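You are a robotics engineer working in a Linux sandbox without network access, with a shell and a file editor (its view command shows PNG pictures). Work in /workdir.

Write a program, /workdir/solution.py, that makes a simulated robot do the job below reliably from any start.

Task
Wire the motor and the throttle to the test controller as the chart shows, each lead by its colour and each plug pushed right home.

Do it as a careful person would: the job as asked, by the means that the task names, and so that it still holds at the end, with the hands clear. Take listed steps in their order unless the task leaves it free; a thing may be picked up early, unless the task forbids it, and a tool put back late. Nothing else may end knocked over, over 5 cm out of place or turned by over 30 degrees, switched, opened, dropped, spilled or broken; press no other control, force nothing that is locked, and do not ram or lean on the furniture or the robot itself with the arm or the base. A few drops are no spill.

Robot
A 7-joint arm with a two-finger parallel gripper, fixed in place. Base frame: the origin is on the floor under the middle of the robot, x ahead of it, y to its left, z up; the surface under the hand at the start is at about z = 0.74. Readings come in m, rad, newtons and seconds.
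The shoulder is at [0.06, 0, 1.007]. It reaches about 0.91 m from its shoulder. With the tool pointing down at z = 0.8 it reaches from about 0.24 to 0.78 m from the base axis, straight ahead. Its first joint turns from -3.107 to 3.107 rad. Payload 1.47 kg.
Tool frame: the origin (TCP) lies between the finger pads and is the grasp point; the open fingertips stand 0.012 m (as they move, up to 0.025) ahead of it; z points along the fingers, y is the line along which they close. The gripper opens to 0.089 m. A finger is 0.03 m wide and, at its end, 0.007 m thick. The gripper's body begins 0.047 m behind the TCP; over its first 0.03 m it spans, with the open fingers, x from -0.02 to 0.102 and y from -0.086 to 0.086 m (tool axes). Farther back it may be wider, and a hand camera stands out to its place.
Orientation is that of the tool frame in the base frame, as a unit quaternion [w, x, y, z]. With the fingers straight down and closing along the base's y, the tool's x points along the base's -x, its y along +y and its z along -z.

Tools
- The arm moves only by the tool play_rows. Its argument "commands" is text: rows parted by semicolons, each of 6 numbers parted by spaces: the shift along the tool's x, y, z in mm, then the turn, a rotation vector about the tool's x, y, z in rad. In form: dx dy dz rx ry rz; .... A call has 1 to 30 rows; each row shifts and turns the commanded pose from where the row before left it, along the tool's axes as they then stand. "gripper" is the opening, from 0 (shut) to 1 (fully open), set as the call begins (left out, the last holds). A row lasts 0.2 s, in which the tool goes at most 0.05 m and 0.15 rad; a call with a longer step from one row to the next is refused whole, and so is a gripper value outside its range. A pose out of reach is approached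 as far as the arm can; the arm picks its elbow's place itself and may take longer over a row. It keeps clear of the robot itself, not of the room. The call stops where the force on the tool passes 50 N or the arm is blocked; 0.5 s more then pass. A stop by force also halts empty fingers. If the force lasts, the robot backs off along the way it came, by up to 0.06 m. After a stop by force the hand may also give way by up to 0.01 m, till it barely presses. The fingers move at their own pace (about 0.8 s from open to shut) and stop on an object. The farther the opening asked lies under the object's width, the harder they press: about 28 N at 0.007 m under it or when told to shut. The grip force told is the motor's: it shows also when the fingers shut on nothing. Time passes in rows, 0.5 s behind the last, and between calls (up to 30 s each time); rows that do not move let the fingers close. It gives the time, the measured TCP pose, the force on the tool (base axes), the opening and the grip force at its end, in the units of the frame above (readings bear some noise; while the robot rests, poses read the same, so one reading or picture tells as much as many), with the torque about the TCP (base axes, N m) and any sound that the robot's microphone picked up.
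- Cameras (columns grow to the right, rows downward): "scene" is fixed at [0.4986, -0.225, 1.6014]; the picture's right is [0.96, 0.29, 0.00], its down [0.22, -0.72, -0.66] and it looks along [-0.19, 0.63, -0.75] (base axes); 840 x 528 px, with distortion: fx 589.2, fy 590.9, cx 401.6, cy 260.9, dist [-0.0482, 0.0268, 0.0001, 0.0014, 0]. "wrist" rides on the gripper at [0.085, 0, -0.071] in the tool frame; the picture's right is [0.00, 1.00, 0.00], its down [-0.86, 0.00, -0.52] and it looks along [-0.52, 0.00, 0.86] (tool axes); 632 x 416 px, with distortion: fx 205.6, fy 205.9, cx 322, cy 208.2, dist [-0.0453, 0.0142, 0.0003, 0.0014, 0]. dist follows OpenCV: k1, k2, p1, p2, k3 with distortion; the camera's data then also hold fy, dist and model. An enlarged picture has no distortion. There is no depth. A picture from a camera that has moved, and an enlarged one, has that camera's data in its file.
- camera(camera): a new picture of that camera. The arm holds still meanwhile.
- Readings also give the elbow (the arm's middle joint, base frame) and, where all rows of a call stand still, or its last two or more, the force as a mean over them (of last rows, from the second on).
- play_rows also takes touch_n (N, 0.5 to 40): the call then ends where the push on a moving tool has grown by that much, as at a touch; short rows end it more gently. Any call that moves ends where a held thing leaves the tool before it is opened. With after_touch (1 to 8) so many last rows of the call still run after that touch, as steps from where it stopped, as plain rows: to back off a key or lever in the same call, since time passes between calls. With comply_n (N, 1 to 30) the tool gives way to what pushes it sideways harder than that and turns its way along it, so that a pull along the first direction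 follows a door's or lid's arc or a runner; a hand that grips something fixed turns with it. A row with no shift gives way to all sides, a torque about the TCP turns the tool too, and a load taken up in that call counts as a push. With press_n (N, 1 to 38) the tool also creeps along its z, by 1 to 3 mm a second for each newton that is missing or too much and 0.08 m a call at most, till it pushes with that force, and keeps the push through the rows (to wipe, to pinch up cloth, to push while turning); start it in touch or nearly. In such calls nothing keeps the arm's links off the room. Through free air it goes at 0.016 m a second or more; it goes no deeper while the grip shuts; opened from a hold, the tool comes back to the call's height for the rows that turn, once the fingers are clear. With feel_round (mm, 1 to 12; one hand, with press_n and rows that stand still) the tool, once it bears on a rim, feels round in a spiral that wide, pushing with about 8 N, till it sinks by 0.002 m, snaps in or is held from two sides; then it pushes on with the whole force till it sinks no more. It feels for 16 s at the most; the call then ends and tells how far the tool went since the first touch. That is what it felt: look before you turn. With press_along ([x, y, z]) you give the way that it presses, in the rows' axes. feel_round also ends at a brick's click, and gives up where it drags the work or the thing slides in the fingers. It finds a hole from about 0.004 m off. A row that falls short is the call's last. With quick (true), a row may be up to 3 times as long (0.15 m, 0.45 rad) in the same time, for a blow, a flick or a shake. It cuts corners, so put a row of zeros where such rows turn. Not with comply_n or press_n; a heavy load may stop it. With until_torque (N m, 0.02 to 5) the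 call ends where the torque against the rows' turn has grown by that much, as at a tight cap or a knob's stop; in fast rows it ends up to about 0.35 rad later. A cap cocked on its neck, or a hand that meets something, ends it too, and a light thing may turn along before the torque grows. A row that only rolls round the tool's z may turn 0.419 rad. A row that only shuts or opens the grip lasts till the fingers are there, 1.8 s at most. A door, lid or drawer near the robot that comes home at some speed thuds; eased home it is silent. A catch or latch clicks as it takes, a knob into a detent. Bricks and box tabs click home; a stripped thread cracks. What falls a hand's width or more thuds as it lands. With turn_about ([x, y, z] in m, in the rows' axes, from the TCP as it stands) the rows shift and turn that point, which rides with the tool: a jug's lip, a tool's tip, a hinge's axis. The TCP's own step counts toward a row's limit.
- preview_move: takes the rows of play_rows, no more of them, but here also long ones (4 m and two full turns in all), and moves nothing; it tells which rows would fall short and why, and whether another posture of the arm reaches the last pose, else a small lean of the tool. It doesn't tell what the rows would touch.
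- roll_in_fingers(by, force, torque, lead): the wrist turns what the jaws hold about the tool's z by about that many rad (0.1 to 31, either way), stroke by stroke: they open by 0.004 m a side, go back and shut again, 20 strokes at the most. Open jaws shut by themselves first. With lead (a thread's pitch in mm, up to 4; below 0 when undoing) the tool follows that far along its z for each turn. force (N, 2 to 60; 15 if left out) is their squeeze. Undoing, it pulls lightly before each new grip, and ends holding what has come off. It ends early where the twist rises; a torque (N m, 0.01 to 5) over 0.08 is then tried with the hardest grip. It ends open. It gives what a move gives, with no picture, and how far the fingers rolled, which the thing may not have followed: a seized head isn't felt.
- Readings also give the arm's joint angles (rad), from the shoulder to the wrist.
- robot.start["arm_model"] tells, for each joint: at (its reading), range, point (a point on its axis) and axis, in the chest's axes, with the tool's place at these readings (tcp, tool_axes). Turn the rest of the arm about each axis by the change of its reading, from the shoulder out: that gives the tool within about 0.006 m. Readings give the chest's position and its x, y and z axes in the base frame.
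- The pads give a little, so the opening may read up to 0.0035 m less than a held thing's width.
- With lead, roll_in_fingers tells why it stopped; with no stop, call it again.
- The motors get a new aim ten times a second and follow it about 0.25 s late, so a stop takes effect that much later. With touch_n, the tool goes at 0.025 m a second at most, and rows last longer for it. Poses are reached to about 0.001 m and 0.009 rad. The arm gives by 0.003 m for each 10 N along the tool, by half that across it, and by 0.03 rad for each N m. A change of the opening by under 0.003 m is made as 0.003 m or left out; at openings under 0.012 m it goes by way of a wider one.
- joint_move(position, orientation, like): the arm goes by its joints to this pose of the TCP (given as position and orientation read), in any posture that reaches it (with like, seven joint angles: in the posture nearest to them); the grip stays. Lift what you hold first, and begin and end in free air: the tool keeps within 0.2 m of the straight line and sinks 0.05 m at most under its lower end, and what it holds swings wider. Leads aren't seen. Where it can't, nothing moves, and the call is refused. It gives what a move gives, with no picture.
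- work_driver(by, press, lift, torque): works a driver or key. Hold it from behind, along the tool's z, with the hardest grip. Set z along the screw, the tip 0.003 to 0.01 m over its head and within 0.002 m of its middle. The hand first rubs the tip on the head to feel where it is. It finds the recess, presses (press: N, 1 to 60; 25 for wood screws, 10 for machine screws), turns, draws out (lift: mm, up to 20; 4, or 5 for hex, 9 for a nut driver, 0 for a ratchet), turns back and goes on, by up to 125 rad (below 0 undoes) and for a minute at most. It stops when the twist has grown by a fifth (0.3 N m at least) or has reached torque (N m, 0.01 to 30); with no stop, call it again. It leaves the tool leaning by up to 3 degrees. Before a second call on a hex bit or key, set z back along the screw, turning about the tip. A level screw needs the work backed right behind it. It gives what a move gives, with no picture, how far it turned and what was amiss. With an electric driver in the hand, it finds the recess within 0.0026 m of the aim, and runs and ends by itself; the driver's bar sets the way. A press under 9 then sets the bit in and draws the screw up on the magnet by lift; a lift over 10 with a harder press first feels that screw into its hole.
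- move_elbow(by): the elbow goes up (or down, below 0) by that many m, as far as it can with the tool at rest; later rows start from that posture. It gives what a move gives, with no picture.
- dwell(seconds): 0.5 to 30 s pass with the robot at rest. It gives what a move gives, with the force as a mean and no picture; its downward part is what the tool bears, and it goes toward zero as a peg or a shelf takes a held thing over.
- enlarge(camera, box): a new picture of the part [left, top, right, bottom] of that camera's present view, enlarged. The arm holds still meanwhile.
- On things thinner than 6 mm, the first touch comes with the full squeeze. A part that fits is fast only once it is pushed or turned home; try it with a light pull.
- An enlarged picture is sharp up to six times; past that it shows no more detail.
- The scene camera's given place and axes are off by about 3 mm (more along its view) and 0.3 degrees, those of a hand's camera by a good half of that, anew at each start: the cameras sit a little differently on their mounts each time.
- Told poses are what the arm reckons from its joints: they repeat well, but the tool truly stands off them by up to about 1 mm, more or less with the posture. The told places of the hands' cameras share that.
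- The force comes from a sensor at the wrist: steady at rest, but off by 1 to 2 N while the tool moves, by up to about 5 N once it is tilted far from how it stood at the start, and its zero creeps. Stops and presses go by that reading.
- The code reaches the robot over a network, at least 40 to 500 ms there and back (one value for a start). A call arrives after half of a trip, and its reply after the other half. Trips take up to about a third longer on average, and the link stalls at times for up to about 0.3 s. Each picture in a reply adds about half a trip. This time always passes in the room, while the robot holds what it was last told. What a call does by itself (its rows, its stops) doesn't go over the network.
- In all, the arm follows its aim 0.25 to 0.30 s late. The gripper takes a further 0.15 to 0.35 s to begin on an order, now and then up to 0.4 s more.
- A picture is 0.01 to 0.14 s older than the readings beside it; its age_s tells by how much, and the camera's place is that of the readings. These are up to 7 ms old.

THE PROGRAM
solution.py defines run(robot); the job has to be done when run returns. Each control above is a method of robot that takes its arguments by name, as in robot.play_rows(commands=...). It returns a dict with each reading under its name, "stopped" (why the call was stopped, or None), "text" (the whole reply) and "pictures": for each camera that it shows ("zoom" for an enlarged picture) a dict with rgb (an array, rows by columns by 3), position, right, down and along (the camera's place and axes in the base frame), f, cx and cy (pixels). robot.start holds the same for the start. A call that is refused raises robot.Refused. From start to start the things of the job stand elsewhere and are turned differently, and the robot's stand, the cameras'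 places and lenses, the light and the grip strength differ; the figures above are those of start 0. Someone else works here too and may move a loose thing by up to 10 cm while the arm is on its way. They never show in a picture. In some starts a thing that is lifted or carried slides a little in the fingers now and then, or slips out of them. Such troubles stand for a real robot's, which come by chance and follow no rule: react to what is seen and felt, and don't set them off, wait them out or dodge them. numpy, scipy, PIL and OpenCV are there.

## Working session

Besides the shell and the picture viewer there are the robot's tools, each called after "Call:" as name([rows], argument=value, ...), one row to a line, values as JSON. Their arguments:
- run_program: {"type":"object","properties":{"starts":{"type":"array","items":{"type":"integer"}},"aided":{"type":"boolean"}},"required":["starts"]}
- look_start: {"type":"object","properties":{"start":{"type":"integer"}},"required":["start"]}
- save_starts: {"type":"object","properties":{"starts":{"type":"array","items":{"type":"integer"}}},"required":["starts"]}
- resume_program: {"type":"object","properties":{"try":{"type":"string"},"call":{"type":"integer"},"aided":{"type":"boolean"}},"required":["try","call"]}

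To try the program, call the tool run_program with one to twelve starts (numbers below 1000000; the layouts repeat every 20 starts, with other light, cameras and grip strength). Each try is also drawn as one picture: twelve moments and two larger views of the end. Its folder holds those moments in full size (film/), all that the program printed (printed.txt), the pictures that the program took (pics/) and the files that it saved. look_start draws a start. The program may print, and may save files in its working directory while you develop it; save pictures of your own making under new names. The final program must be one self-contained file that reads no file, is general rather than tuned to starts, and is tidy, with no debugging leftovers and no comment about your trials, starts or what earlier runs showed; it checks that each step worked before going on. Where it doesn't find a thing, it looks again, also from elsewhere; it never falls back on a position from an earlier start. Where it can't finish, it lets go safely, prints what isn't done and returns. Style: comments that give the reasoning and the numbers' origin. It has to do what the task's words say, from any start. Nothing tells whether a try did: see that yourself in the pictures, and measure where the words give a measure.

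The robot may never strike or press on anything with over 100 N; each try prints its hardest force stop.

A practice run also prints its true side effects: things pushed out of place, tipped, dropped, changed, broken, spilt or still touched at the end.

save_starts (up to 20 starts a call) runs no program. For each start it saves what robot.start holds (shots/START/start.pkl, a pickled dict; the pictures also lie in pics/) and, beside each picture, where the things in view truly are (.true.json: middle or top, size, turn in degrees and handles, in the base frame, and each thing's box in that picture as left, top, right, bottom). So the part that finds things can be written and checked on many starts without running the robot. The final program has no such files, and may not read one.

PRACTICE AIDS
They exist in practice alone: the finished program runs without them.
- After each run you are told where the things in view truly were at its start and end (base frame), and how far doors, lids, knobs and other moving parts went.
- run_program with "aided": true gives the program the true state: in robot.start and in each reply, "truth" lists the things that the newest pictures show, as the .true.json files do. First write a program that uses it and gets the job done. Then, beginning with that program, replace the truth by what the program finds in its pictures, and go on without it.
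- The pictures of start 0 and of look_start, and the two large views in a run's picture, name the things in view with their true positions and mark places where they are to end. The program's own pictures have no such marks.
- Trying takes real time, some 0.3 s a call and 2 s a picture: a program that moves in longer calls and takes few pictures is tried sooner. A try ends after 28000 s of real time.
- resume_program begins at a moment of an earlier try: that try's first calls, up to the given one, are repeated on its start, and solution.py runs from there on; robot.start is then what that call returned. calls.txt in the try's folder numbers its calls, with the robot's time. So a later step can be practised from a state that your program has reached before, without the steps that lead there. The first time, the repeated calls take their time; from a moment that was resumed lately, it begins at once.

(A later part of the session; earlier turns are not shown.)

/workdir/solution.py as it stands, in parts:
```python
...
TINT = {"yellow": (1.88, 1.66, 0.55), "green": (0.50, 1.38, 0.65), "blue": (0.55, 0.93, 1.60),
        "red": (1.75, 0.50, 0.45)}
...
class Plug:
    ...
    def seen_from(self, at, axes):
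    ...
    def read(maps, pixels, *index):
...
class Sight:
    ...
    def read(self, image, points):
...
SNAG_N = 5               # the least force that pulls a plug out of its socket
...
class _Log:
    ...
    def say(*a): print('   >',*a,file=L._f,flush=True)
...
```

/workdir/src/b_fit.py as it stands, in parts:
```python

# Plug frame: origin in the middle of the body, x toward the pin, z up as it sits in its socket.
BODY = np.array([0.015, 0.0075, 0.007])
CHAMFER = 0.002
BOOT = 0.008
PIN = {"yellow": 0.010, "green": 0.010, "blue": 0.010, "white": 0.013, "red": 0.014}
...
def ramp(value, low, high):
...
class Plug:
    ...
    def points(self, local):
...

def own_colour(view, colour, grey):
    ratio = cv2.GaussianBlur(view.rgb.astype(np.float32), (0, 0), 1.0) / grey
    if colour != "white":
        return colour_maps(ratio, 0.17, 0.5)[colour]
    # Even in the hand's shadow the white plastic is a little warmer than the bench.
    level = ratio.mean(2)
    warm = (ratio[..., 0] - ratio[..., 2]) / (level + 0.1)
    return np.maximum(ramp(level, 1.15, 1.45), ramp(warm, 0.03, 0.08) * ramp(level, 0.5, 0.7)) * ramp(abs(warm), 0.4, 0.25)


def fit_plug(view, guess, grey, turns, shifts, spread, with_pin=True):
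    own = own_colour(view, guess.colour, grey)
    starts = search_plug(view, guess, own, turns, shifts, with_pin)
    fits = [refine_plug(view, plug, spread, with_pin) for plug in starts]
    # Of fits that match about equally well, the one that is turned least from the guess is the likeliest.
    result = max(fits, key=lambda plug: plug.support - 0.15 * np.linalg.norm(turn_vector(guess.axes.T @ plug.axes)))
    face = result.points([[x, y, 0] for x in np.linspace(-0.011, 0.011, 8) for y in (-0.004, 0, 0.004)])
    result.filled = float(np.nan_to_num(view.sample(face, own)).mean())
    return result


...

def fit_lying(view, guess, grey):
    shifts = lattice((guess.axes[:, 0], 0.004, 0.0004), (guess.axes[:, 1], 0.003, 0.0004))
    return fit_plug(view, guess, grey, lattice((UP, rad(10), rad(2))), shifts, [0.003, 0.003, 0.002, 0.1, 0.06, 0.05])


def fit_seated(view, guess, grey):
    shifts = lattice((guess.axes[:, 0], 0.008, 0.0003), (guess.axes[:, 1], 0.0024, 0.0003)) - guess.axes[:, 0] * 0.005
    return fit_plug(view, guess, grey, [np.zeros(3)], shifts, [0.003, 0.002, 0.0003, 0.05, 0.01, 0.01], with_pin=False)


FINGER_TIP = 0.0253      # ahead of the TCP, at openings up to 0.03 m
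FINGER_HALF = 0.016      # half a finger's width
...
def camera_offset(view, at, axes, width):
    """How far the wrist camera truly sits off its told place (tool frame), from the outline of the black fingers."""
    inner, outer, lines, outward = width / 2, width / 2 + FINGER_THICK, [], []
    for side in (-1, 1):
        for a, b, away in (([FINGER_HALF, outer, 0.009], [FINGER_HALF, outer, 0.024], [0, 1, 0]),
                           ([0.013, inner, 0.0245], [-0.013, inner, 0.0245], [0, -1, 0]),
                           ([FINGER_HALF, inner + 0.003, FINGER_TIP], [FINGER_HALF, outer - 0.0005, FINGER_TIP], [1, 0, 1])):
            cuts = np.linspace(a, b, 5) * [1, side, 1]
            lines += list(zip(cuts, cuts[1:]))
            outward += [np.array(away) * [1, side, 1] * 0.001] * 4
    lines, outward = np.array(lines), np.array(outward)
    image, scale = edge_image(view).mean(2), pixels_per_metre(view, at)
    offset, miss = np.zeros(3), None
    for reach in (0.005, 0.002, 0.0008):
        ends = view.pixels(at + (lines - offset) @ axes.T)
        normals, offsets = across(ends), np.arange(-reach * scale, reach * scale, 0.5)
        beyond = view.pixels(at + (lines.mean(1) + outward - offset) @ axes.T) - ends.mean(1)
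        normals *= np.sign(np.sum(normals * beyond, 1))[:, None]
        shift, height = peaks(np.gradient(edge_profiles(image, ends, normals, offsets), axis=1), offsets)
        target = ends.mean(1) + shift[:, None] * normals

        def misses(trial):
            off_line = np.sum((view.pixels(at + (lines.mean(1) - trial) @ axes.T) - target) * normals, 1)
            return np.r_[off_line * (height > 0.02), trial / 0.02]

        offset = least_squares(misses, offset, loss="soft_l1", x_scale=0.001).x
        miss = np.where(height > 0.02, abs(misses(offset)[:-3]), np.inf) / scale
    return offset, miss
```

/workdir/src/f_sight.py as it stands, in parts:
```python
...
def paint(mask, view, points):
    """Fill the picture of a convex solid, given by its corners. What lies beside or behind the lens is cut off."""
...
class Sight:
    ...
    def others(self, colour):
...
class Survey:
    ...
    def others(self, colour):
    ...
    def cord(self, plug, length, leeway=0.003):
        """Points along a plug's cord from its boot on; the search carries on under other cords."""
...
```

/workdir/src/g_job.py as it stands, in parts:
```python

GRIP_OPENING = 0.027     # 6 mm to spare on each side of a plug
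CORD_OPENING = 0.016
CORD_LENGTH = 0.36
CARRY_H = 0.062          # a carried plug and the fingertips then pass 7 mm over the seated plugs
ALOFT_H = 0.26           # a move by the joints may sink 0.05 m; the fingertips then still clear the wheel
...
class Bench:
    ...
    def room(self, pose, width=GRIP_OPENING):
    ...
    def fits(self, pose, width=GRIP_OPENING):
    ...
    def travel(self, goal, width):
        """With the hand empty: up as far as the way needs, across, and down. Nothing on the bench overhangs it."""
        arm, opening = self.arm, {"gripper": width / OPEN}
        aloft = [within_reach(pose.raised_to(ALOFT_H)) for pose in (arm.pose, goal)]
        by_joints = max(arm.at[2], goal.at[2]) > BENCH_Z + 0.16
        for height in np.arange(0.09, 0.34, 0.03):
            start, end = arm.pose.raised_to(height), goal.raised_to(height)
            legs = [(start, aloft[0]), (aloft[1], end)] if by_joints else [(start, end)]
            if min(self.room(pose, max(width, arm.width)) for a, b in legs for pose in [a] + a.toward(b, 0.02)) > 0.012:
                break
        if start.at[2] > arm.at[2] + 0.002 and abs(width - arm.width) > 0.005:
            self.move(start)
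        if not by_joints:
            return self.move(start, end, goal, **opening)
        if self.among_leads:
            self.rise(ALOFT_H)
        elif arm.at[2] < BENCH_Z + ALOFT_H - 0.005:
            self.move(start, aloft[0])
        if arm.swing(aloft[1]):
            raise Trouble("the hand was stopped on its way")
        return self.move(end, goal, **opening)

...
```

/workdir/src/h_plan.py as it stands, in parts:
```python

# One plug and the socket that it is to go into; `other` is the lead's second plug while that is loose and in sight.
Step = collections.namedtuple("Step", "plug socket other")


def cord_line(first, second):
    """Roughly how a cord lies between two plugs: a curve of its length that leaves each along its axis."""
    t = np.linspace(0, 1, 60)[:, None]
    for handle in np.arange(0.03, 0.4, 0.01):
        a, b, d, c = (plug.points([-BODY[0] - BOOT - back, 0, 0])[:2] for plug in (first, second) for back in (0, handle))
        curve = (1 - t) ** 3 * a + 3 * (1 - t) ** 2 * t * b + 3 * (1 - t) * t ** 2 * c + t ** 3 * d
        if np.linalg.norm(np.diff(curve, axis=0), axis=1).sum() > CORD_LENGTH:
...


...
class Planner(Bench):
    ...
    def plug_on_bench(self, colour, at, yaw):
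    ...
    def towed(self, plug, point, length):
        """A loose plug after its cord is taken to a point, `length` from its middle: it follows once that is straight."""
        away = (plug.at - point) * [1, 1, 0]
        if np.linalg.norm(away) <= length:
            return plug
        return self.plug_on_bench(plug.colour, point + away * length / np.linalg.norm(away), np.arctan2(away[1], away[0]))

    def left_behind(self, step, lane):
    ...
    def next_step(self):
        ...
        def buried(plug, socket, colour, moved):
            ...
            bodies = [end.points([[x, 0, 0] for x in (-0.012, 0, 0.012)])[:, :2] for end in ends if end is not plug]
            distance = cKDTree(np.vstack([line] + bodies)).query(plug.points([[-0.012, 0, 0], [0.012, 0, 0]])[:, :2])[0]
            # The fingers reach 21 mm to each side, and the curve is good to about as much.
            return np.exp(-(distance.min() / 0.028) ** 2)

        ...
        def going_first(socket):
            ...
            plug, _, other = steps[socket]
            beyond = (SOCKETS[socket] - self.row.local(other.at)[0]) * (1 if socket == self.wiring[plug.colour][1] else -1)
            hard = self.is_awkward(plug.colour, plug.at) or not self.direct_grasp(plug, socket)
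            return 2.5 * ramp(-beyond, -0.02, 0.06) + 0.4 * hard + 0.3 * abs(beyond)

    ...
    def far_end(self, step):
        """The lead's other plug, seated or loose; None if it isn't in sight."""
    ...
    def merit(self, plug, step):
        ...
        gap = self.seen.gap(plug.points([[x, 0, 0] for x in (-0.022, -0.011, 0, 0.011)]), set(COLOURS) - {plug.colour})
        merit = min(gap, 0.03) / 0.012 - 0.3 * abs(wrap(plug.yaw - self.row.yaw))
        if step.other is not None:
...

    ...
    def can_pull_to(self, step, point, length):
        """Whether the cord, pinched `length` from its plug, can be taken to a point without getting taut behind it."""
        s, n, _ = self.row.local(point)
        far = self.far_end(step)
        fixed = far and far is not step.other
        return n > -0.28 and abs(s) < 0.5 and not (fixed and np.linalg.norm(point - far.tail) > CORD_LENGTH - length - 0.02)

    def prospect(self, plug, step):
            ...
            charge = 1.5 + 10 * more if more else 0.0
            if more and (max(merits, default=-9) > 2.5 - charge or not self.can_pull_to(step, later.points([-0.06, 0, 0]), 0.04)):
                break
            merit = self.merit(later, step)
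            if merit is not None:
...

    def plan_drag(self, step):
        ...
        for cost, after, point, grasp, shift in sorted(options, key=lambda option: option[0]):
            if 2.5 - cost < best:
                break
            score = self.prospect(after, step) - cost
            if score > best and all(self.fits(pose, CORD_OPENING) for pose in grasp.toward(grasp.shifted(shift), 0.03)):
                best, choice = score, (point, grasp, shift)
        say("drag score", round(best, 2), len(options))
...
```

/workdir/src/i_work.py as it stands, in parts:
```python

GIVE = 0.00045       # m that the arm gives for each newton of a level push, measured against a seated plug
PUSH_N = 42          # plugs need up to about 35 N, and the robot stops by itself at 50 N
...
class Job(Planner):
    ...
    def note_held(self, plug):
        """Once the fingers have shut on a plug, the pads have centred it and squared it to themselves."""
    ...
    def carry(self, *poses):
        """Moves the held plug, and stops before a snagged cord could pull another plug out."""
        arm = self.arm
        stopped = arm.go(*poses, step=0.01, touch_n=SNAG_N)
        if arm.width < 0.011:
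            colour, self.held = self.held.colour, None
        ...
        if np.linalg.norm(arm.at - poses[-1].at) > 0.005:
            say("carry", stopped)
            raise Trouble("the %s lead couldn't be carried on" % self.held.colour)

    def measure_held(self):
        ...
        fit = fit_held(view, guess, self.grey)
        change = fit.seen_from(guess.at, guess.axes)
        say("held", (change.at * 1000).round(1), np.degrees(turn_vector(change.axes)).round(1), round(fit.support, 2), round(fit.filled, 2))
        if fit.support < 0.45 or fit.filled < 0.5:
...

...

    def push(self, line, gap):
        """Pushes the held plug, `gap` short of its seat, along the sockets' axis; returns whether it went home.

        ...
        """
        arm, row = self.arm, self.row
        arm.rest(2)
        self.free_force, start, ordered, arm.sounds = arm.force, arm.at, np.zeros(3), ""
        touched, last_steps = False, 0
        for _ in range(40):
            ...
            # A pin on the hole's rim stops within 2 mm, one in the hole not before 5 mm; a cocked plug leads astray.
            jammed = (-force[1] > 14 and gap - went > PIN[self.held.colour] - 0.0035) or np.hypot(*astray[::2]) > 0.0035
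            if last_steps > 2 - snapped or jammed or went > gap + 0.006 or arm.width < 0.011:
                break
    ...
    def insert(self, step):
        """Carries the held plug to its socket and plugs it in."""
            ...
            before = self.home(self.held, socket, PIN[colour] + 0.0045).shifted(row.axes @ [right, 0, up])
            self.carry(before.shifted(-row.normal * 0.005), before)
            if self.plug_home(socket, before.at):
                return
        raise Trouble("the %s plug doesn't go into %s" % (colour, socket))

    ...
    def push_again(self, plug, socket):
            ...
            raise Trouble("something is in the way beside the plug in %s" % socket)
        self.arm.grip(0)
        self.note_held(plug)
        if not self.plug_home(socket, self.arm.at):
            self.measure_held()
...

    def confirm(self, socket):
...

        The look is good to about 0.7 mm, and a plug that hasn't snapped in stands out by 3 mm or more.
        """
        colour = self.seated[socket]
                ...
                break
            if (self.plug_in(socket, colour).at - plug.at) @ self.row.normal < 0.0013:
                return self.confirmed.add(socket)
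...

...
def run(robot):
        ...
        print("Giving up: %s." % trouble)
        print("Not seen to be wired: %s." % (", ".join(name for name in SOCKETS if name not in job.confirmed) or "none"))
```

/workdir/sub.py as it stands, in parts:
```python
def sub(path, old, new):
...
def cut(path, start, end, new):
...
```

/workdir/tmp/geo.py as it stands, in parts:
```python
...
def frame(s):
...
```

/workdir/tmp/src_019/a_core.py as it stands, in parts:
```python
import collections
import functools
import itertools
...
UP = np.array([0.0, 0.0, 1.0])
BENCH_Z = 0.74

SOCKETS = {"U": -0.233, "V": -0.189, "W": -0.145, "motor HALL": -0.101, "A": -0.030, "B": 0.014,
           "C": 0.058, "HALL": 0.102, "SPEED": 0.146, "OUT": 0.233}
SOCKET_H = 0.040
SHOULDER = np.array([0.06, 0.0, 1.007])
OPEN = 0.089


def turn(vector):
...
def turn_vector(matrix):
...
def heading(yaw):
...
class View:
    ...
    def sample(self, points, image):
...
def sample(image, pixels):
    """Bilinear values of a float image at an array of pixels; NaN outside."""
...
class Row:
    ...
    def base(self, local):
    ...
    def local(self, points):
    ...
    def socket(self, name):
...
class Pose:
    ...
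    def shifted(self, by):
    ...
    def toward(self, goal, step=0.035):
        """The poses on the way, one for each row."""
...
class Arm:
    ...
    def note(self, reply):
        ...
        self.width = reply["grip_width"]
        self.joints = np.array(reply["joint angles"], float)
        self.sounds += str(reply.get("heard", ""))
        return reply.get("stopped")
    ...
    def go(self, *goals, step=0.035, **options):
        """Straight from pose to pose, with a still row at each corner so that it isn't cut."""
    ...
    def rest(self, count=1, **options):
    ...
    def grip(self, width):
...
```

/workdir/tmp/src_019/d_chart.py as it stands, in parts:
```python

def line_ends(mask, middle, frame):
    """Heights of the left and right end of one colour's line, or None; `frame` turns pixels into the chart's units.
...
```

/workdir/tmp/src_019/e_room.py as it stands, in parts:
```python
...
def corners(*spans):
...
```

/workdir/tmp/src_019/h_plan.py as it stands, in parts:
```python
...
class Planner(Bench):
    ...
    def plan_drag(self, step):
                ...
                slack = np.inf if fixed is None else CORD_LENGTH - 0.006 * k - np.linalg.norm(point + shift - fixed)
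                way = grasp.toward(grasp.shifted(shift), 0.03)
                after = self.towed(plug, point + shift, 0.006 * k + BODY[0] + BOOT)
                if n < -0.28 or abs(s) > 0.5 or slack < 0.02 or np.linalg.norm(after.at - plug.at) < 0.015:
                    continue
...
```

```bash
cd /workdir && cat src/e_room.py src/f_sight.py; cat build.sh sub.py
```

```text
# What stands on the bench, in the row's frame, measured in pictures. Blocks: s from, to, n from, to, top.
BLOCKS = [(-0.262, 0.277, 0.0, 0.145, 0.095),      # the three boxes
          (-0.055, 0.175, 0.028, 0.135, 0.108),    # cooling fins
          (-0.450, 0.550, 0.230, 0.600, 0.600)]    # the chart
# Upright cylinders: s, n, radius, top.
DRUMS = [(-0.167, 0.08, 0.067, 0.146), (-0.167, 0.08, 0.047, 0.156), (-0.167, 0.08, 0.013, 0.179),   # wheel
         (0.233, 0.055, 0.018, 0.112)]                                                                # knob


def corners(*spans):
    return np.array(np.meshgrid(*spans)).reshape(3, -1).T


def finger_parts(width):
    """Corner points of the convex parts of both fingers, in the tool frame."""
    tip = np.interp(width, [0.031, 0.053, 0.089], [FINGER_TIP, 0.0227, 0.0124])
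    knuckle = np.interp(width, [0.0, 0.015, 0.031, 0.089], [0.052, 0.058, 0.065, 0.086])
    inner, wide = width / 2, (-FINGER_HALF, FINGER_HALF)
    parts = [corners(wide, (inner, inner + FINGER_THICK), (tip - 0.042, tip)),
             corners(wide, (inner, inner + 0.0146), (tip - 0.042, tip - 0.010)),
             np.vstack([corners(wide, (inner, inner + 0.022), (tip - 0.036,)),
                        corners((-0.019, 0.019), (0.02, knuckle), (-0.042, -0.070))])]
    return parts + [part * [1, -1, 1] for part in parts]


PALM_PARTS = [np.vstack([corners((-0.02, 0.02), (-0.048, 0.048), (-0.047,)),
                         corners((-0.037, 0.037), (-0.04, 0.04), (-0.15, -0.25))]),
              corners((-0.055, -0.032), (-0.014, 0.014), (-0.119, -0.083)),
              np.array([[x, y, z] for x, z in ((0.097, -0.066), (0.074, -0.078), (0.109, -0.086), (0.089, -0.098),
                                               (0.03, -0.14)) for y in (-0.014, 0.014)])]


@functools.lru_cache(None)
def hand_points(width):
    """Points all over the hand, at most about 12 mm apart, and the room that each is to keep."""
    points, margins = [], []
    for k, part in enumerate(finger_parts(width) + PALM_PARTS):
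        lines = [np.linspace(a, b, 2 + int(np.linalg.norm(b - a) / 0.012)) for a, b in itertools.combinations(part, 2)]
        dots = np.vstack([part] + lines)
        points.append(dots[np.unique(np.rint(dots / 0.006), axis=0, return_index=True)[1]])
        margins.append(np.full(len(points[-1]), 0.0015 if k in (0, 1, 3, 4) else 0.005))
    return np.vstack(points), np.concatenate(margins)


def distance_to_things(local, seated=()):
    """How far points of the row's frame are from the boxes and from the plugs in the named sockets."""
    s, n, h = np.moveaxis(local, -1, 0)
    nearest = np.full(s.shape, np.inf)
    plugs = [(SOCKETS[name] - 0.0075, SOCKETS[name] + 0.0075, -0.042, 0.0, SOCKET_H + 0.007) for name in seated]
    for s0, s1, n0, n1, top in BLOCKS + plugs:
        ds, dn = np.maximum(np.maximum(s0 - s, s - s1), 0), np.maximum(np.maximum(n0 - n, n - n1), 0)
        nearest = np.minimum(nearest, np.sqrt(ds ** 2 + dn ** 2 + np.maximum(h - top, 0) ** 2))
    for s0, n0, radius, top in DRUMS:
        nearest = np.minimum(nearest, np.hypot(np.maximum(np.hypot(s - s0, n - n0) - radius, 0), np.maximum(h - top, 0)))
    return nearest


def hand_room(row, pose, width, seated=()):
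    """Spare room round the hand at this pose; below zero it would come too near to something."""
    points, margins = hand_points(round(width, 3))
    return np.min(distance_to_things(row.local(pose.at + points @ pose.axes.T), seated) - margins)


def in_reach(pose):
    """The wrist joint lies 0.247 m behind the TCP and 0.076 m aside; stretched out, it is 0.649 m from the shoulder."""
    flange = pose.at - 0.247 * pose.axes[:, 2] - SHOULDER
    along = flange @ pose.axes[:, 2]
    stretch = np.hypot(along, np.linalg.norm(flange - along * pose.axes[:, 2]) - 0.076)
    # The last joint turns 3.05 rad either way, and the joints before it use up to 0.6 of that.
    return 0.17 < stretch < 0.630 and abs(pose.twist) < 2.45


def within_reach(pose):
    """The pose, drawn in toward the shoulder if need be."""
    for _ in range(30):
        if not in_reach(pose):
            pose = pose.shifted((SHOULDER - pose.at) * [0.01, 0.01, 0])
    return pose


COLOURS = ("yellow", "green", "blue", "white", "red")
# Where leads can lie, in the row's frame: s from, to, n from, to.
FIELD = (-0.55, 0.57, -0.30, 0.20)
CORD_STEP = 0.006        # a cord is followed in steps of 1.5 times its thickness


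def paint(mask, view, points):
    """Fill the picture of a convex solid, given by its corners. What lies beside or behind the lens is cut off."""
    lines = np.vstack([np.linspace(a, b, 12) for a, b in itertools.combinations(points, 2)])
    q = (lines - view.at) @ view.axes
    lines = lines[np.hypot(q[:, 0], q[:, 1]) < 2.4 * q[:, 2]]
    if len(lines) > 2:
        cv2.fillConvexPoly(mask, cv2.convexHull(np.rint(view.pixels(lines)).astype(np.int32)), 1)


class Sight:
    """A wrist picture of the bench, sorted into the leads' colours."""

    def __init__(self, view, row, arm, seated):
        self.view, self.level = view, row.base([0, 0, BODY[2]])
        hidden = np.zeros(view.rgb.shape[:2], np.uint8)
        for s0, s1, n0, n1, top in BLOCKS[:2]:
            paint(hidden, view, row.base(corners((s0 - 0.002, s1 + 0.002), (n0 - 0.002, n1), (0, top + 0.002))))
        ring = np.array([heading(a) for a in np.arange(12) * np.pi / 6])
        for s, n, radius, top in DRUMS:
            paint(hidden, view, row.base(np.vstack([ring * (radius + 0.004) + [s, n, h] for h in (0.1, top)])))
        for name in seated:
            paint(hidden, view, row.base(corners((-0.01, 0.01), (-0.039, 0), (-0.009, 0.009)) + [SOCKETS[name], 0, SOCKET_H]))
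        for part in finger_parts(arm.width) + PALM_PARTS[:1]:
            paint(hidden, view, arm.at + part @ arm.axes.T)
        hidden = cv2.dilate(hidden, np.ones((3, 3), np.uint8)) > 0
        u, v = np.meshgrid(np.arange(0, view.size[0], 4), np.arange(0, view.size[1], 4))
        s, n, _ = row.local(view.on_plane(np.c_[u.ravel(), v.ravel()], row.origin)).T
        field = ((s > FIELD[0]) & (s < FIELD[1]) & (n > FIELD[2]) & (n < FIELD[3])).reshape(u.shape)
        hidden |= cv2.resize(field.astype(np.uint8), tuple(view.size), interpolation=cv2.INTER_NEAREST) == 0
        self.shown = (~hidden).astype(np.float32)
        self.grey = np.median(view.rgb[~hidden] if not hidden.all() else view.rgb.reshape(-1, 3), 0).astype(np.float32)
        ratio = cv2.GaussianBlur(view.rgb.astype(np.float32), (0, 0), 0.6) / self.grey
        self.own = {name: share * self.shown for name, share in colour_maps(ratio, 0.3, 0.7).items()}
        # White and black are judged against the bench nearby (the median over 0.07 m), which has shadows.
        level = np.where(hidden, 1.0, ratio.mean(2))
        size = int(np.clip(0.07 * view.f[0] / (view.at[2] - BENCH_Z) / 8, 3, 100)) * 2 + 1
        near = cv2.medianBlur(np.clip(level[::4, ::4] * 100, 0, 255).astype(np.uint8), size)
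        near = cv2.resize(near, tuple(view.size)).astype(np.float32) / 100 + 1e-3
        self.own["white"] = ramp(ratio.min(2) / near, 1.12, 1.40) * self.shown
        self.dark = ramp(ratio.max(2) / near, 0.75, 0.5) * self.shown

    def others(self, colour):
        return np.max([share for name, share in self.own.items() if name != colour], 0)

    def read(self, image, points):
        return np.nan_to_num(self.view.sample(points, image))

    def plugs(self, colour):
        """The plugs of one colour that lie on the bench, best first."""
        view, own, rest = self.view, self.own[colour], self.others(colour)
        scale = view.f[0] / (view.at[2] - BENCH_Z)
        # A cord is too thin to fill a blur of 4 mm; a plug's body isn't.
        bulk = cv2.GaussianBlur(own, (0, 0), 0.004 * scale)
        window = np.ones((int(0.02 * scale) | 1,) * 2, np.uint8)
        v, u = np.nonzero((bulk > 0.55) & (bulk == cv2.dilate(bulk, window)))
        if not len(u):
            return []
        order = np.argsort(-bulk[v, u])[:12]
        body = np.minimum(own + 0.7 * rest, 1)
        found = [self.match(colour, middle, own, body)
                 for middle in view.on_plane(np.c_[u, v][order], self.level)]
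        kept = []
        for plug in sorted(found, key=lambda plug: -plug.support):
            if plug.support > 0.55 and not any(plug.overlaps(other) for other in kept):
                plug.under = self.cover(plug)
                kept.append(plug)
        return kept

    def cover(self, plug):
        """The colour of a cord that lies across the plug's top, or None."""
        top = plug.points(corners(np.linspace(-0.014, 0.014, 15), np.linspace(-0.006, 0.006, 7), (BODY[2],)))
        shares = {name: self.read(share, top).mean() for name, share in self.own.items() if name != plug.colour}
        return max(shares, key=shares.get) if max(shares.values()) > 0.05 else None

    def match(self, colour, middle, own, body):
        """The best pose near a point: own colour on the body, none beside it or ahead, and a black boot behind."""
        inside = corners(np.linspace(-0.012, 0.012, 7), (-0.0055, -0.004, 0, 0.004, 0.0055), (-0.002, 0.004))
        boot = corners((-0.0185, -0.0205), (-0.0015, 0, 0.0015), (0.002,))
        best = Plug.lying(colour, middle, 0.0)
        for yaws, reach, step in ((np.arange(0, 360, 12), 0.012, 0.002), (np.arange(-9, 10, 3), 0.002, 0.0007)):
            places = best.at + lattice(([1, 0, 0], reach, step), ([0, 1, 0], reach, step))
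            scores = []
            for yaw in best.yaw + rad(yaws):
                axes = turn(UP * yaw)
                # Seen aslant, the body's top and foot spread its outline by this much.
                sight = (middle - self.view.at) @ axes
                spread = BODY[:2] + 0.005 * abs(sight[:2] / sight[2]) + 0.003
                nose = spread[0] + (PIN[colour] if colour == "white" else 0)
                outside = np.vstack([corners(np.linspace(-0.012, 0.012, 7), (-spread[1], spread[1]), (0,)),
                                     corners((-spread[0], nose), (-0.006, -0.005, 0.005, 0.006), (0,))])
                on, off, black = (self.read(image, places[:, None] + local @ axes.T).mean(1)
                                  for image, local in ((body, inside), (own, outside), (self.dark, boot)))
                score = 0.75 * on - 0.6 * off + 0.25 * black
                scores.append((score.max(), yaw, places[score.argmax()]))
            score, yaw, place = max(scores, key=lambda item: item[0])
            best = Plug.lying(colour, place, yaw)
        # A plug that is partly hidden may be matched askew, so a whole view of it is to rank higher.
        whole = self.read(self.shown, best.points(corners((-0.024, -0.012, 0, 0.012, 0.02), (-0.007, 0.007), (0,))))
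        best.support = float(score * (0.7 + 0.3 * whole.mean()))
        return best


class Survey:
    """What several sights show together: the loose plugs, and a map of each colour on the bench."""

    CELL = 0.0015

    def __init__(self, row):
        self.row = row
        s, n = np.meshgrid(np.arange(*FIELD[:2], self.CELL), np.arange(*FIELD[2:], self.CELL))
        self.cells = row.base(np.stack([s, n, np.full(s.shape, 0.003)], -1))
        self.steepness = np.zeros(s.shape)
        self.maps = {colour: np.zeros(s.shape, np.float32) for colour in COLOURS}
        self.plugs = {colour: [] for colour in COLOURS}
        self.gaps = {}

    def add(self, sight, colours):
        # Each cell is taken from the sight that looks down on it most steeply, where height shifts things least.
        rays = sight.view.at - self.cells
        steepness = rays[..., 2] / np.linalg.norm(rays, axis=-1) * (sight.read(sight.shown, self.cells) > 0.99)
        better = steepness > self.steepness
        self.steepness[better] = steepness[better]
        for colour in COLOURS:
            self.maps[colour][better] = sight.read(sight.own[colour], self.cells)[better]
        for colour in colours:
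            plugs, self.plugs[colour] = self.plugs[colour] + sight.plugs(colour), []
            for plug in sorted(plugs, key=lambda plug: -plug.support):
                if not any(plug.overlaps(other) for other in self.plugs[colour]):
                    self.plugs[colour].append(plug)
        self.gaps = {}

    def read(self, image, points):
        return np.nan_to_num(sample(image, (self.row.local(points)[..., :2] - FIELD[::2]) / self.CELL))

    def others(self, colour):
        return np.max([share for name, share in self.maps.items() if name != colour], 0)

    def gap(self, points, colours):
        """The least distance from these points to a lead of one of the colours."""
        for colour in set(colours) - set(self.gaps):
            self.gaps[colour] = (ndimage.distance_transform_edt(self.maps[colour] < 0.4) * self.CELL).astype(np.float32)
        return min((self.read(self.gaps[colour], points).min() for colour in colours), default=np.inf)

    def cord(self, plug, length, leeway=0.003):
        """Points along a plug's cord from its boot on; the search carries on under other cords."""
        own = cv2.GaussianBlur(self.maps[plug.colour], (0, 0), 1.0)
        worth = np.minimum(own + 0.3 * self.others(plug.colour), 1)
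        paths = plug.points([[-BODY[0] - BOOT, y, 0] for y in np.arange(-leeway, leeway + 0.001, 0.003)])[:, None]
        paths[..., 2] = self.row.origin[2] + 0.002
        yaws, scores = np.full(len(paths), plug.yaw + np.pi), np.zeros(len(paths))
        bends = rad([-24, -12, -4, 4, 12, 24])
        for _ in range(int(length / CORD_STEP)):
            yaws = (yaws[:, None] + bends).ravel()
            paths = np.repeat(paths, len(bends), 0)
            ahead = paths[:, -1] + CORD_STEP * np.c_[np.cos(yaws), np.sin(yaws), np.zeros(len(yaws))]
            scores = (scores[:, None] - bends ** 2).ravel() + self.read(worth, ahead)
            keep = np.argsort(-scores)[:150]
            paths, yaws, scores = np.concatenate([paths, ahead[:, None]], 1)[keep], yaws[keep], scores[keep]
        on_cord = np.r_[True, self.read(worth, paths[0, 1:]) > 0.2]
        lost = np.nonzero(np.convolve(~on_cord, np.ones(4), "valid") == 4)[0]
        path = paths[0, :lost[0]] if len(lost) else paths[0]
        return path[:1 + np.nonzero(np.r_[True, self.read(own, path)[1:] > 0.2])[0][-1]]

    def finger_room(self, colour, point, yaw):
        """The share of the fingers' footprint at a point of a cord that is free of everything but that cord."""
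        local = corners(np.arange(-0.018, 0.019, 0.003), np.arange(-0.0195, 0.02, 0.0015), (0,))
        points = point + local @ turn(UP * yaw).T
        taken = self.read(self.others(colour), points) + self.read(self.maps[colour], points) * (abs(local[:, 1]) > 0.008)
        return np.mean(taken < 0.4)
#!/bin/sh
cat src/[a-y]_*.py src/z_log.py > solution.py && python3 -m py_compile solution.py && python3 -m pyflakes solution.py 2>/dev/null | grep -v "'say'"
def sub(path, old, new):
    path='/workdir/src/'+path; s=open(path).read(); assert s.count(old)==1,(path,old,s.count(old)); open(path,'w').write(s.replace(old,new))
def cut(path, start, end, new):
    path='/workdir/src/'+path; s=open(path).read(); assert s.count(start)==1,(path,start,s.count(start)); a=s.index(start); b=s.index(end,a) if end else len(s); open(path,'w').write(s[:a]+new+s[b:])
```

View /workdir/start0/pics/000_scene.png

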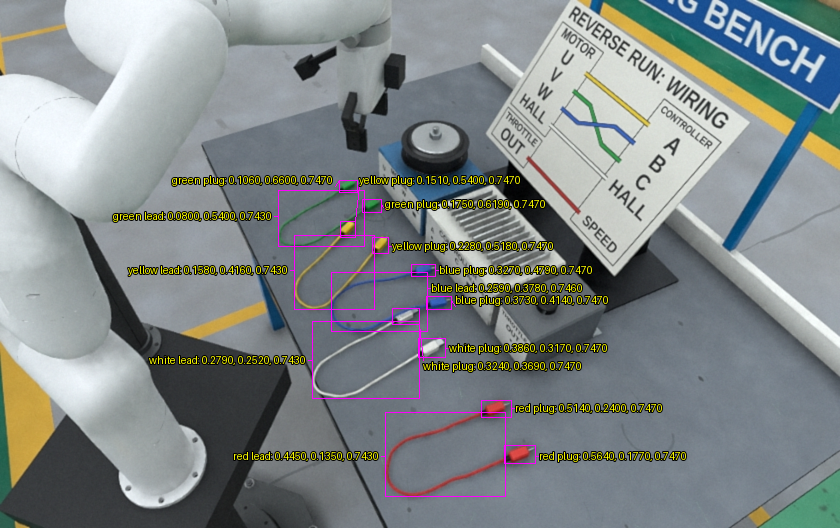

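```bash
cd /workdir && cp -r src tmp/src_022 && cat > tmp/ed23.py <<'EOF'
import sys; sys.path.insert(0,'/workdir')
from sub import sub, cut
sub('a_core.py','import collections\n','''"""Wires the motor and the throttle to the test controller as the chart shows.

The program finds the row of sockets, measures it closely with the wrist camera and reads the chart. Then, plug by
plug, it looks the bench over, takes the plug that is best taken next, measures how it sits in the fingers, pushes it
home under force control and checks in a picture that it sits flush. A plug that can't be taken as it lies is first
drawn into the open by its cord. Lengths are in metres, forces in newtons. The sizes of the boxes, the plugs and the
fingers were measured in the cameras' pictures; where things stand is found anew each time.
"""
import collections
''')
sub('a_core.py','''BENCH_Z = 0.74

SOCKETS =''','''BENCH_Z = 0.74

# The sockets' places along the boxes' fronts, from left to right, and their height over the bench.
SOCKETS =''')
sub('a_core.py','''SHOULDER = np.array([0.06, 0.0, 1.007])
OPEN = 0.089

''','''# From the robot's data: where its shoulder is, and how wide its gripper opens.
SHOULDER = np.array([0.06, 0.0, 1.007])
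OPEN = 0.089


# ---- Geometry, pictures and the arm ----
''')
sub('b_fit.py','# Plug frame: origin in the middle of the body, x toward the pin, z up as it sits in its socket.\n',
'''# ---- Measuring a plug, the fingers and the sockets in a picture ----

# Plug frame: origin in the middle of the body, x toward the pin, z up as it sits in its socket.
# Half the body's size, the length of the black boot behind it, and each pin's length and half width.
''')
sub('b_fit.py','''    return np.maximum(ramp(level, 1.15, 1.45), ramp(warm, 0.03, 0.08) * ramp(level, 0.5, 0.7)) * ramp(abs(warm), 0.4, 0.25)
''','''    shaded = ramp(warm, 0.03, 0.08) * ramp(level, 0.5, 0.7)
    return np.maximum(ramp(level, 1.15, 1.45), shaded) * ramp(abs(warm), 0.4, 0.25)
''')
sub('b_fit.py','''def fit_plug(view, guess, grey, turns, shifts, spread, with_pin=True):
''','''def fit_plug(view, guess, grey, turns, shifts, spread, with_pin=True):
    """The plug near a guess, with the share of its edges that show (support) and of its body in its colour (filled)."""
''')
sub('b_fit.py','''def own_colour(view, colour, grey):
''','''def own_colour(view, colour, grey):
    """How much each pixel has one lead's colour; `grey` is the bench's colour in this light."""
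''')
sub('b_fit.py','''def fit_lying(view, guess, grey):
''','''def fit_lying(view, guess, grey):
    """A plug on the bench; the look from aloft has placed it to about 3 mm and 10 degrees."""
''')
sub('b_fit.py','''def fit_seated(view, guess, grey):
''','''def fit_seated(view, guess, grey):
    """A plug in a socket; it may stand out by the length of its pin."""
''')
cut('b_fit.py','        for a, b, away in (([FINGER_HALF','            cuts = np.linspace(a, b, 5)','''        for a, b, away in (([FINGER_HALF, outer, 0.009], [FINGER_HALF, outer, 0.024], [0, 1, 0]),
                           ([0.013, inner, 0.0245], [-0.013, inner, 0.0245], [0, -1, 0]),
                           ([FINGER_HALF, inner + 0.003, FINGER_TIP],
                            [FINGER_HALF, outer - 0.0005, FINGER_TIP], [1, 0, 1])):
''')
sub('d_chart.py','def line_ends(mask, middle, frame):','# ---- Reading the chart ----\n\ndef line_ends(mask, middle, frame):')
sub('e_room.py','# What stands on the bench,','# ---- Room for the hand ----\n\n# What stands on the bench,')
sub('e_room.py','''PALM_PARTS = [''','''# The gripper's body, the block on its back, and the camera with its bracket, in the tool frame.
PALM_PARTS = [''')
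sub('e_room.py','''        nearest = np.minimum(nearest, np.hypot(np.maximum(np.hypot(s - s0, n - n0) - radius, 0), np.maximum(h - top, 0)))
''','''        aside = np.maximum(np.hypot(s - s0, n - n0) - radius, 0)
        nearest = np.minimum(nearest, np.hypot(aside, np.maximum(h - top, 0)))
''')
sub('e_room.py','''        margins.append(''','''        # The fingertips are placed to about 1 mm and have to work close to things; the rest keeps 5 mm off.
        margins.append(''')
sub('f_sight.py','COLOURS = ("yellow"','# ---- Looking the bench over ----\n\nCOLOURS = ("yellow"')
sub('f_sight.py','''            paint(hidden, view, row.base(corners((-0.01, 0.01), (-0.039, 0), (-0.009, 0.009)) + [SOCKETS[name], 0, SOCKET_H]))
''','''            paint(hidden, view, row.socket(name) + corners((-0.01, 0.01), (-0.039, 0), (-0.009, 0.009)) @ row.axes.T)
''')
sub('g_job.py','GRIP_OPENING = 0.027 ','# ---- The hand at the bench ----\n\nGRIP_OPENING = 0.027 ')
sub('g_job.py','''CORD_OPENING = 0.016
CORD_LENGTH = 0.36
''','''CORD_OPENING = 0.016     # the same on each side of a cord, which is 4 mm thick
CORD_LENGTH = 0.36       # from boot to boot
''')
sub('g_job.py','''            if min(self.room(pose, max(width, arm.width)) for a, b in legs for pose in [a] + a.toward(b, 0.02)) > 0.012:
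''','''            way = [pose for a, b in legs for pose in [a] + a.toward(b, 0.02)]
            if min(self.room(pose, max(width, arm.width)) for pose in way) > 0.012:
''')
sub('h_plan.py','# One plug and the socket','# ---- Planning ----\n\n# One plug and the socket')
sub('h_plan.py','''    for handle in np.arange(0.03, 0.4, 0.01):
        a, b, d, c = (plug.points([-BODY[0] - BOOT - back, 0, 0])[:2] for plug in (first, second) for back in (0, handle))
''','''    for handle in np.arange(0.03, 0.4, 0.01):
        a, b, d, c = ((plug.tail - back * plug.axes[:, 0])[:2] for plug in (first, second) for back in (0, handle))
''')
sub('h_plan.py','''        """A loose plug after its cord is taken to a point, `length` from its middle: it follows once that is straight."""
''','''        """A loose plug once its cord, `length` from its middle, is taken to a point: it follows a straight cord."""
''')
sub('h_plan.py','''        return self.plug_on_bench(plug.colour, point + away * length / np.linalg.norm(away), np.arctan2(away[1], away[0]))
''','''        yaw = np.arctan2(away[1], away[0])
        return self.plug_on_bench(plug.colour, point + heading(yaw) * length, yaw)
''')
sub('h_plan.py','''            distance = cKDTree(np.vstack([line] + bodies)).query(plug.points([[-0.012, 0, 0], [0.012, 0, 0]])[:, :2])[0]
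''','''            body = plug.points([[-0.012, 0, 0], [0.012, 0, 0]])[:, :2]
            distance = cKDTree(np.vstack([line] + bodies)).query(body)[0]
''')
sub('h_plan.py','''            beyond = (SOCKETS[socket] - self.row.local(other.at)[0]) * (1 if socket == self.wiring[plug.colour][1] else -1)
''','''            outward = 1 if socket == self.wiring[plug.colour][1] else -1
            beyond = (SOCKETS[socket] - self.row.local(other.at)[0]) * outward
''')
sub('h_plan.py','''        """Whether the cord, pinched `length` from its plug, can be taken to a point without getting taut behind it."""
        s, n, _ = self.row.local(point)
        far = self.far_end(step)
        fixed = far and far is not step.other
        return n > -0.28 and abs(s) < 0.5 and not (fixed and np.linalg.norm(point - far.tail) > CORD_LENGTH - length - 0.02)
''','''        """Whether the cord, pinched `length` from its plug, can be taken to a point and stay slack behind it."""
        s, n, _ = self.row.local(point)
        far = self.far_end(step)
        taut = far and far is not step.other and np.linalg.norm(point - far.tail) > CORD_LENGTH - length - 0.02
        return n > -0.28 and abs(s) < 0.5 and not taut
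''')
sub('h_plan.py','''            if more and (max(merits, default=-9) > 2.5 - charge or not self.can_pull_to(step, later.points([-0.06, 0, 0]), 0.04)):
                break
''','''            reached = not more or self.can_pull_to(step, later.points([-0.06, 0, 0]), 0.04)
            if not reached or max(merits, default=-9) > BEST_MERIT - charge:
                break
''')
sub('h_plan.py','            if 2.5 - cost < best:','            if BEST_MERIT - cost < best:')
sub('h_plan.py','''"plug socket other")
''','''"plug socket other")
BEST_MERIT = 2.5         # of a plug that points at the boxes and has no cord within 0.03 m
''')
sub('h_plan.py','merit = min(gap, 0.03) / 0.012 - 0.3','merit = BEST_MERIT * min(gap / 0.03, 1) - 0.3')
sub('h_plan.py','''            if score > best and all(self.fits(pose, CORD_OPENING) for pose in grasp.toward(grasp.shifted(shift), 0.03)):
''','''            way = grasp.toward(grasp.shifted(shift), 0.03)
            if score > best and all(self.fits(pose, CORD_OPENING) for pose in way):
''')
sub('i_work.py','GIVE = 0.00045 ','# ---- Doing the work ----\n\nGIVE = 0.00045 ')
sub('i_work.py','''        arm, row = self.arm, self.row
        arm.rest(2)
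        self.free_force, start, ordered, arm.sounds = arm.force, arm.at, np.zeros(3), ""
''','''        arm, row = self.arm, self.row
        start, ordered, arm.sounds = arm.at, np.zeros(3), ""
''')
sub('i_work.py','''            jammed = (-force[1] > 14 and gap - went > PIN[self.held.colour] - 0.0035) or np.hypot(*astray[::2]) > 0.0035
''','''            on_rim = -force[1] > 14 and gap - went > PIN[self.held.colour] - 0.0035
            jammed = on_rim or np.hypot(*astray[::2]) > 0.0035
''')
sub('i_work.py','''            self.carry(before.shifted(-row.normal * 0.005), before)
''','''            self.carry(before.shifted(-row.normal * 0.005), before)
            self.zero_force()
''')
sub('i_work.py','''        self.arm.grip(0)
        self.note_held(plug)
        if not self.plug_home''','''        self.zero_force()
        self.arm.grip(0)
        self.note_held(plug)
        if not self.plug_home''')
sub('i_work.py','''    def push(self, line, gap):''','''    def zero_force(self):
        """The sensor's zero creeps and shifts as the hand turns, so it is taken just before each push."""
        self.arm.rest(2)
        self.free_force = self.arm.force

    def push(self, line, gap):''')
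sub('i_work.py','''        The look is good to about 0.7 mm, and a plug that hasn't snapped in stands out by 3 mm or more.
''','''        The look is good to about 0.7 mm. A plug that has been pushed a second time gets the benefit of the doubt.
''')
sub('i_work.py','''@ self.row.normal < 0.0013:''','''@ self.row.normal < (0.0013 if pushes else 0.0009):''')
sub('i_work.py','''        print("Not seen to be wired: %s." % (", ".join(name for name in SOCKETS if name not in job.confirmed) or "none"))
''','''        missing = [name for name in SOCKETS if name not in job.confirmed]
        print("Sockets not seen to be wired: %s." % (", ".join(missing) or "none"))
''')
EOF
python3 tmp/ed23.py && ./build.sh; cat > final.sh <<'EOF'
#!/bin/sh
# final.sh : the tidy file, without logger and say-lines
cat src/[a-y]_*.py | grep -vE '^ *say\(' > solution.py && python3 -m py_compile solution.py && python3 -m pyflakes solution.py; awk 'length>120{print FILENAME": "FNR": "length}' solution.py
EOF
chmod +x final.sh; ./final.sh; grep -n "say" solution.py; wc -l solution.py
```

```text
solution.py: 960: 122
solution.py: 1541: 121
1791 solution.py
python3.13: No module named pyflakes
```

```bash
cd /workdir && sed -n '960p;1541p' solution.py; python3 - <<'EOF'
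import ast,collections
src=open('/workdir/solution.py').read()
t=ast.parse(src)
defs=[n.name for n in ast.walk(t) if isinstance(n,(ast.FunctionDef,ast.ClassDef))]
uses=collections.Counter([n.id for n in ast.walk(t) if isinstance(n,ast.Name) and isinstance(n.ctx,ast.Load)]+[n.attr for n in ast.walk(t) if isinstance(n,ast.Attribute) and isinstance(n.ctx,ast.Load)])
print('unused defs',[d for d in defs if not uses[d] and not d.startswith('__')])
for f in ast.walk(t):
    if isinstance(f,ast.FunctionDef):
        st={n.id for n in ast.walk(f) if isinstance(n,ast.Name) and isinstance(n.ctx,ast.Store)}|{a.arg for a in f.args.args}
        ld={n.id for n in ast.walk(f) if isinstance(n,ast.Name) and isinstance(n.ctx,ast.Load)}
        u=st-ld-{'_','self','cls'}
        if u: print(f.name,u)
top=[x.id for n in t.body if isinstance(n,ast.Assign) for tg in n.targets for x in ast.walk(tg) if isinstance(x,ast.Name)]
print('unused consts',[c for c in top if not uses[c]])
at={n.attr for n in ast.walk(t) if isinstance(n,ast.Attribute) and isinstance(n.ctx,ast.Store)}
print('unused attrs',[a for a in at if not uses[a]])
EOF
```

```text
        taken = self.read(self.others(colour), points) + self.read(self.maps[colour], points) * (abs(local[:, 1]) > 0.008)
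        shares = {colour: np.nan_to_num(view.sample(top, own_colour(view, colour, self.grey))).mean() for colour in TINT}
unused defs ['run']
carry {'stopped'}
measure_held {'change'}
unused consts []
unused attrs ['joints']
```

```bash
cd /workdir && cat > tmp/ed24.py <<'EOF'
import sys; sys.path.insert(0,'/workdir')
from sub import sub, cut
sub('f_sight.py','''        taken = self.read(self.others(colour), points) + self.read(self.maps[colour], points) * (abs(local[:, 1]) > 0.008)
        return np.mean(taken < 0.4)''','''        own_loop = self.read(self.maps[colour], points) * (abs(local[:, 1]) > 0.008)
        return np.mean(self.read(self.others(colour), points) + own_loop < 0.4)''')
sub('i_work.py','''        shares = {colour: np.nan_to_num(view.sample(top, own_colour(view, colour, self.grey))).mean() for colour in TINT}
''','''        shares = {name: np.nan_to_num(view.sample(top, own_colour(view, name, self.grey))).mean() for name in TINT}
''')
sub('i_work.py','''        stopped = arm.go(*poses, step=0.01, touch_n=SNAG_N)
''','''        arm.go(*poses, step=0.01, touch_n=SNAG_N)
''')
sub('i_work.py','''            say("carry", stopped)
''','')
sub('i_work.py','''        change = fit.seen_from(guess.at, guess.axes)
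        say("held", (change.at * 1000).round(1), np.degrees(turn_vector(change.axes)).round(1),''','''        say("held", (fit.seen_from(guess.at, guess.axes).at * 1000).round(1), np.degrees(turn_vector(guess.axes.T @ fit.axes)).round(1),''')
sub('a_core.py','''        self.joints = np.array(reply["joint angles"], float)
''','')
EOF
python3 tmp/ed24.py && ./final.sh 2>&1 | grep -v pyflakes; ./build.sh; grep -n "joints" src/*.py | head; tail -5 solution.py
```

```text
src/a_core.py:243:        """Goes by the joints, in free air, and ends with the elbow on top.
src/a_core.py:245:        High up, the first and third joints stand nearly in line, and straight moves wind them up against each other.
src/e_room.py:76:    # The last joint turns 3.05 rad either way, and the joints before it use up to 0.6 of that.
src/g_job.py:9:ALOFT_H = 0.26           # a move by the joints may sink 0.05 m; the fingertips then still clear the wheel
src/g_job.py:81:        by_joints = max(arm.at[2], goal.at[2]) > BENCH_Z + 0.16
src/g_job.py:84:            legs = [(start, aloft[0]), (aloft[1], end)] if by_joints else [(start, end)]
src/g_job.py:90:        if not by_joints:
    global say
    L=_Log(robot)
    def say(*a): print('   >',*a,file=L._f,flush=True)
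    try: _run(L)
    except Exception: print(_tb.format_exc()); print(_tb.format_exc(),file=L._f,flush=True)
```

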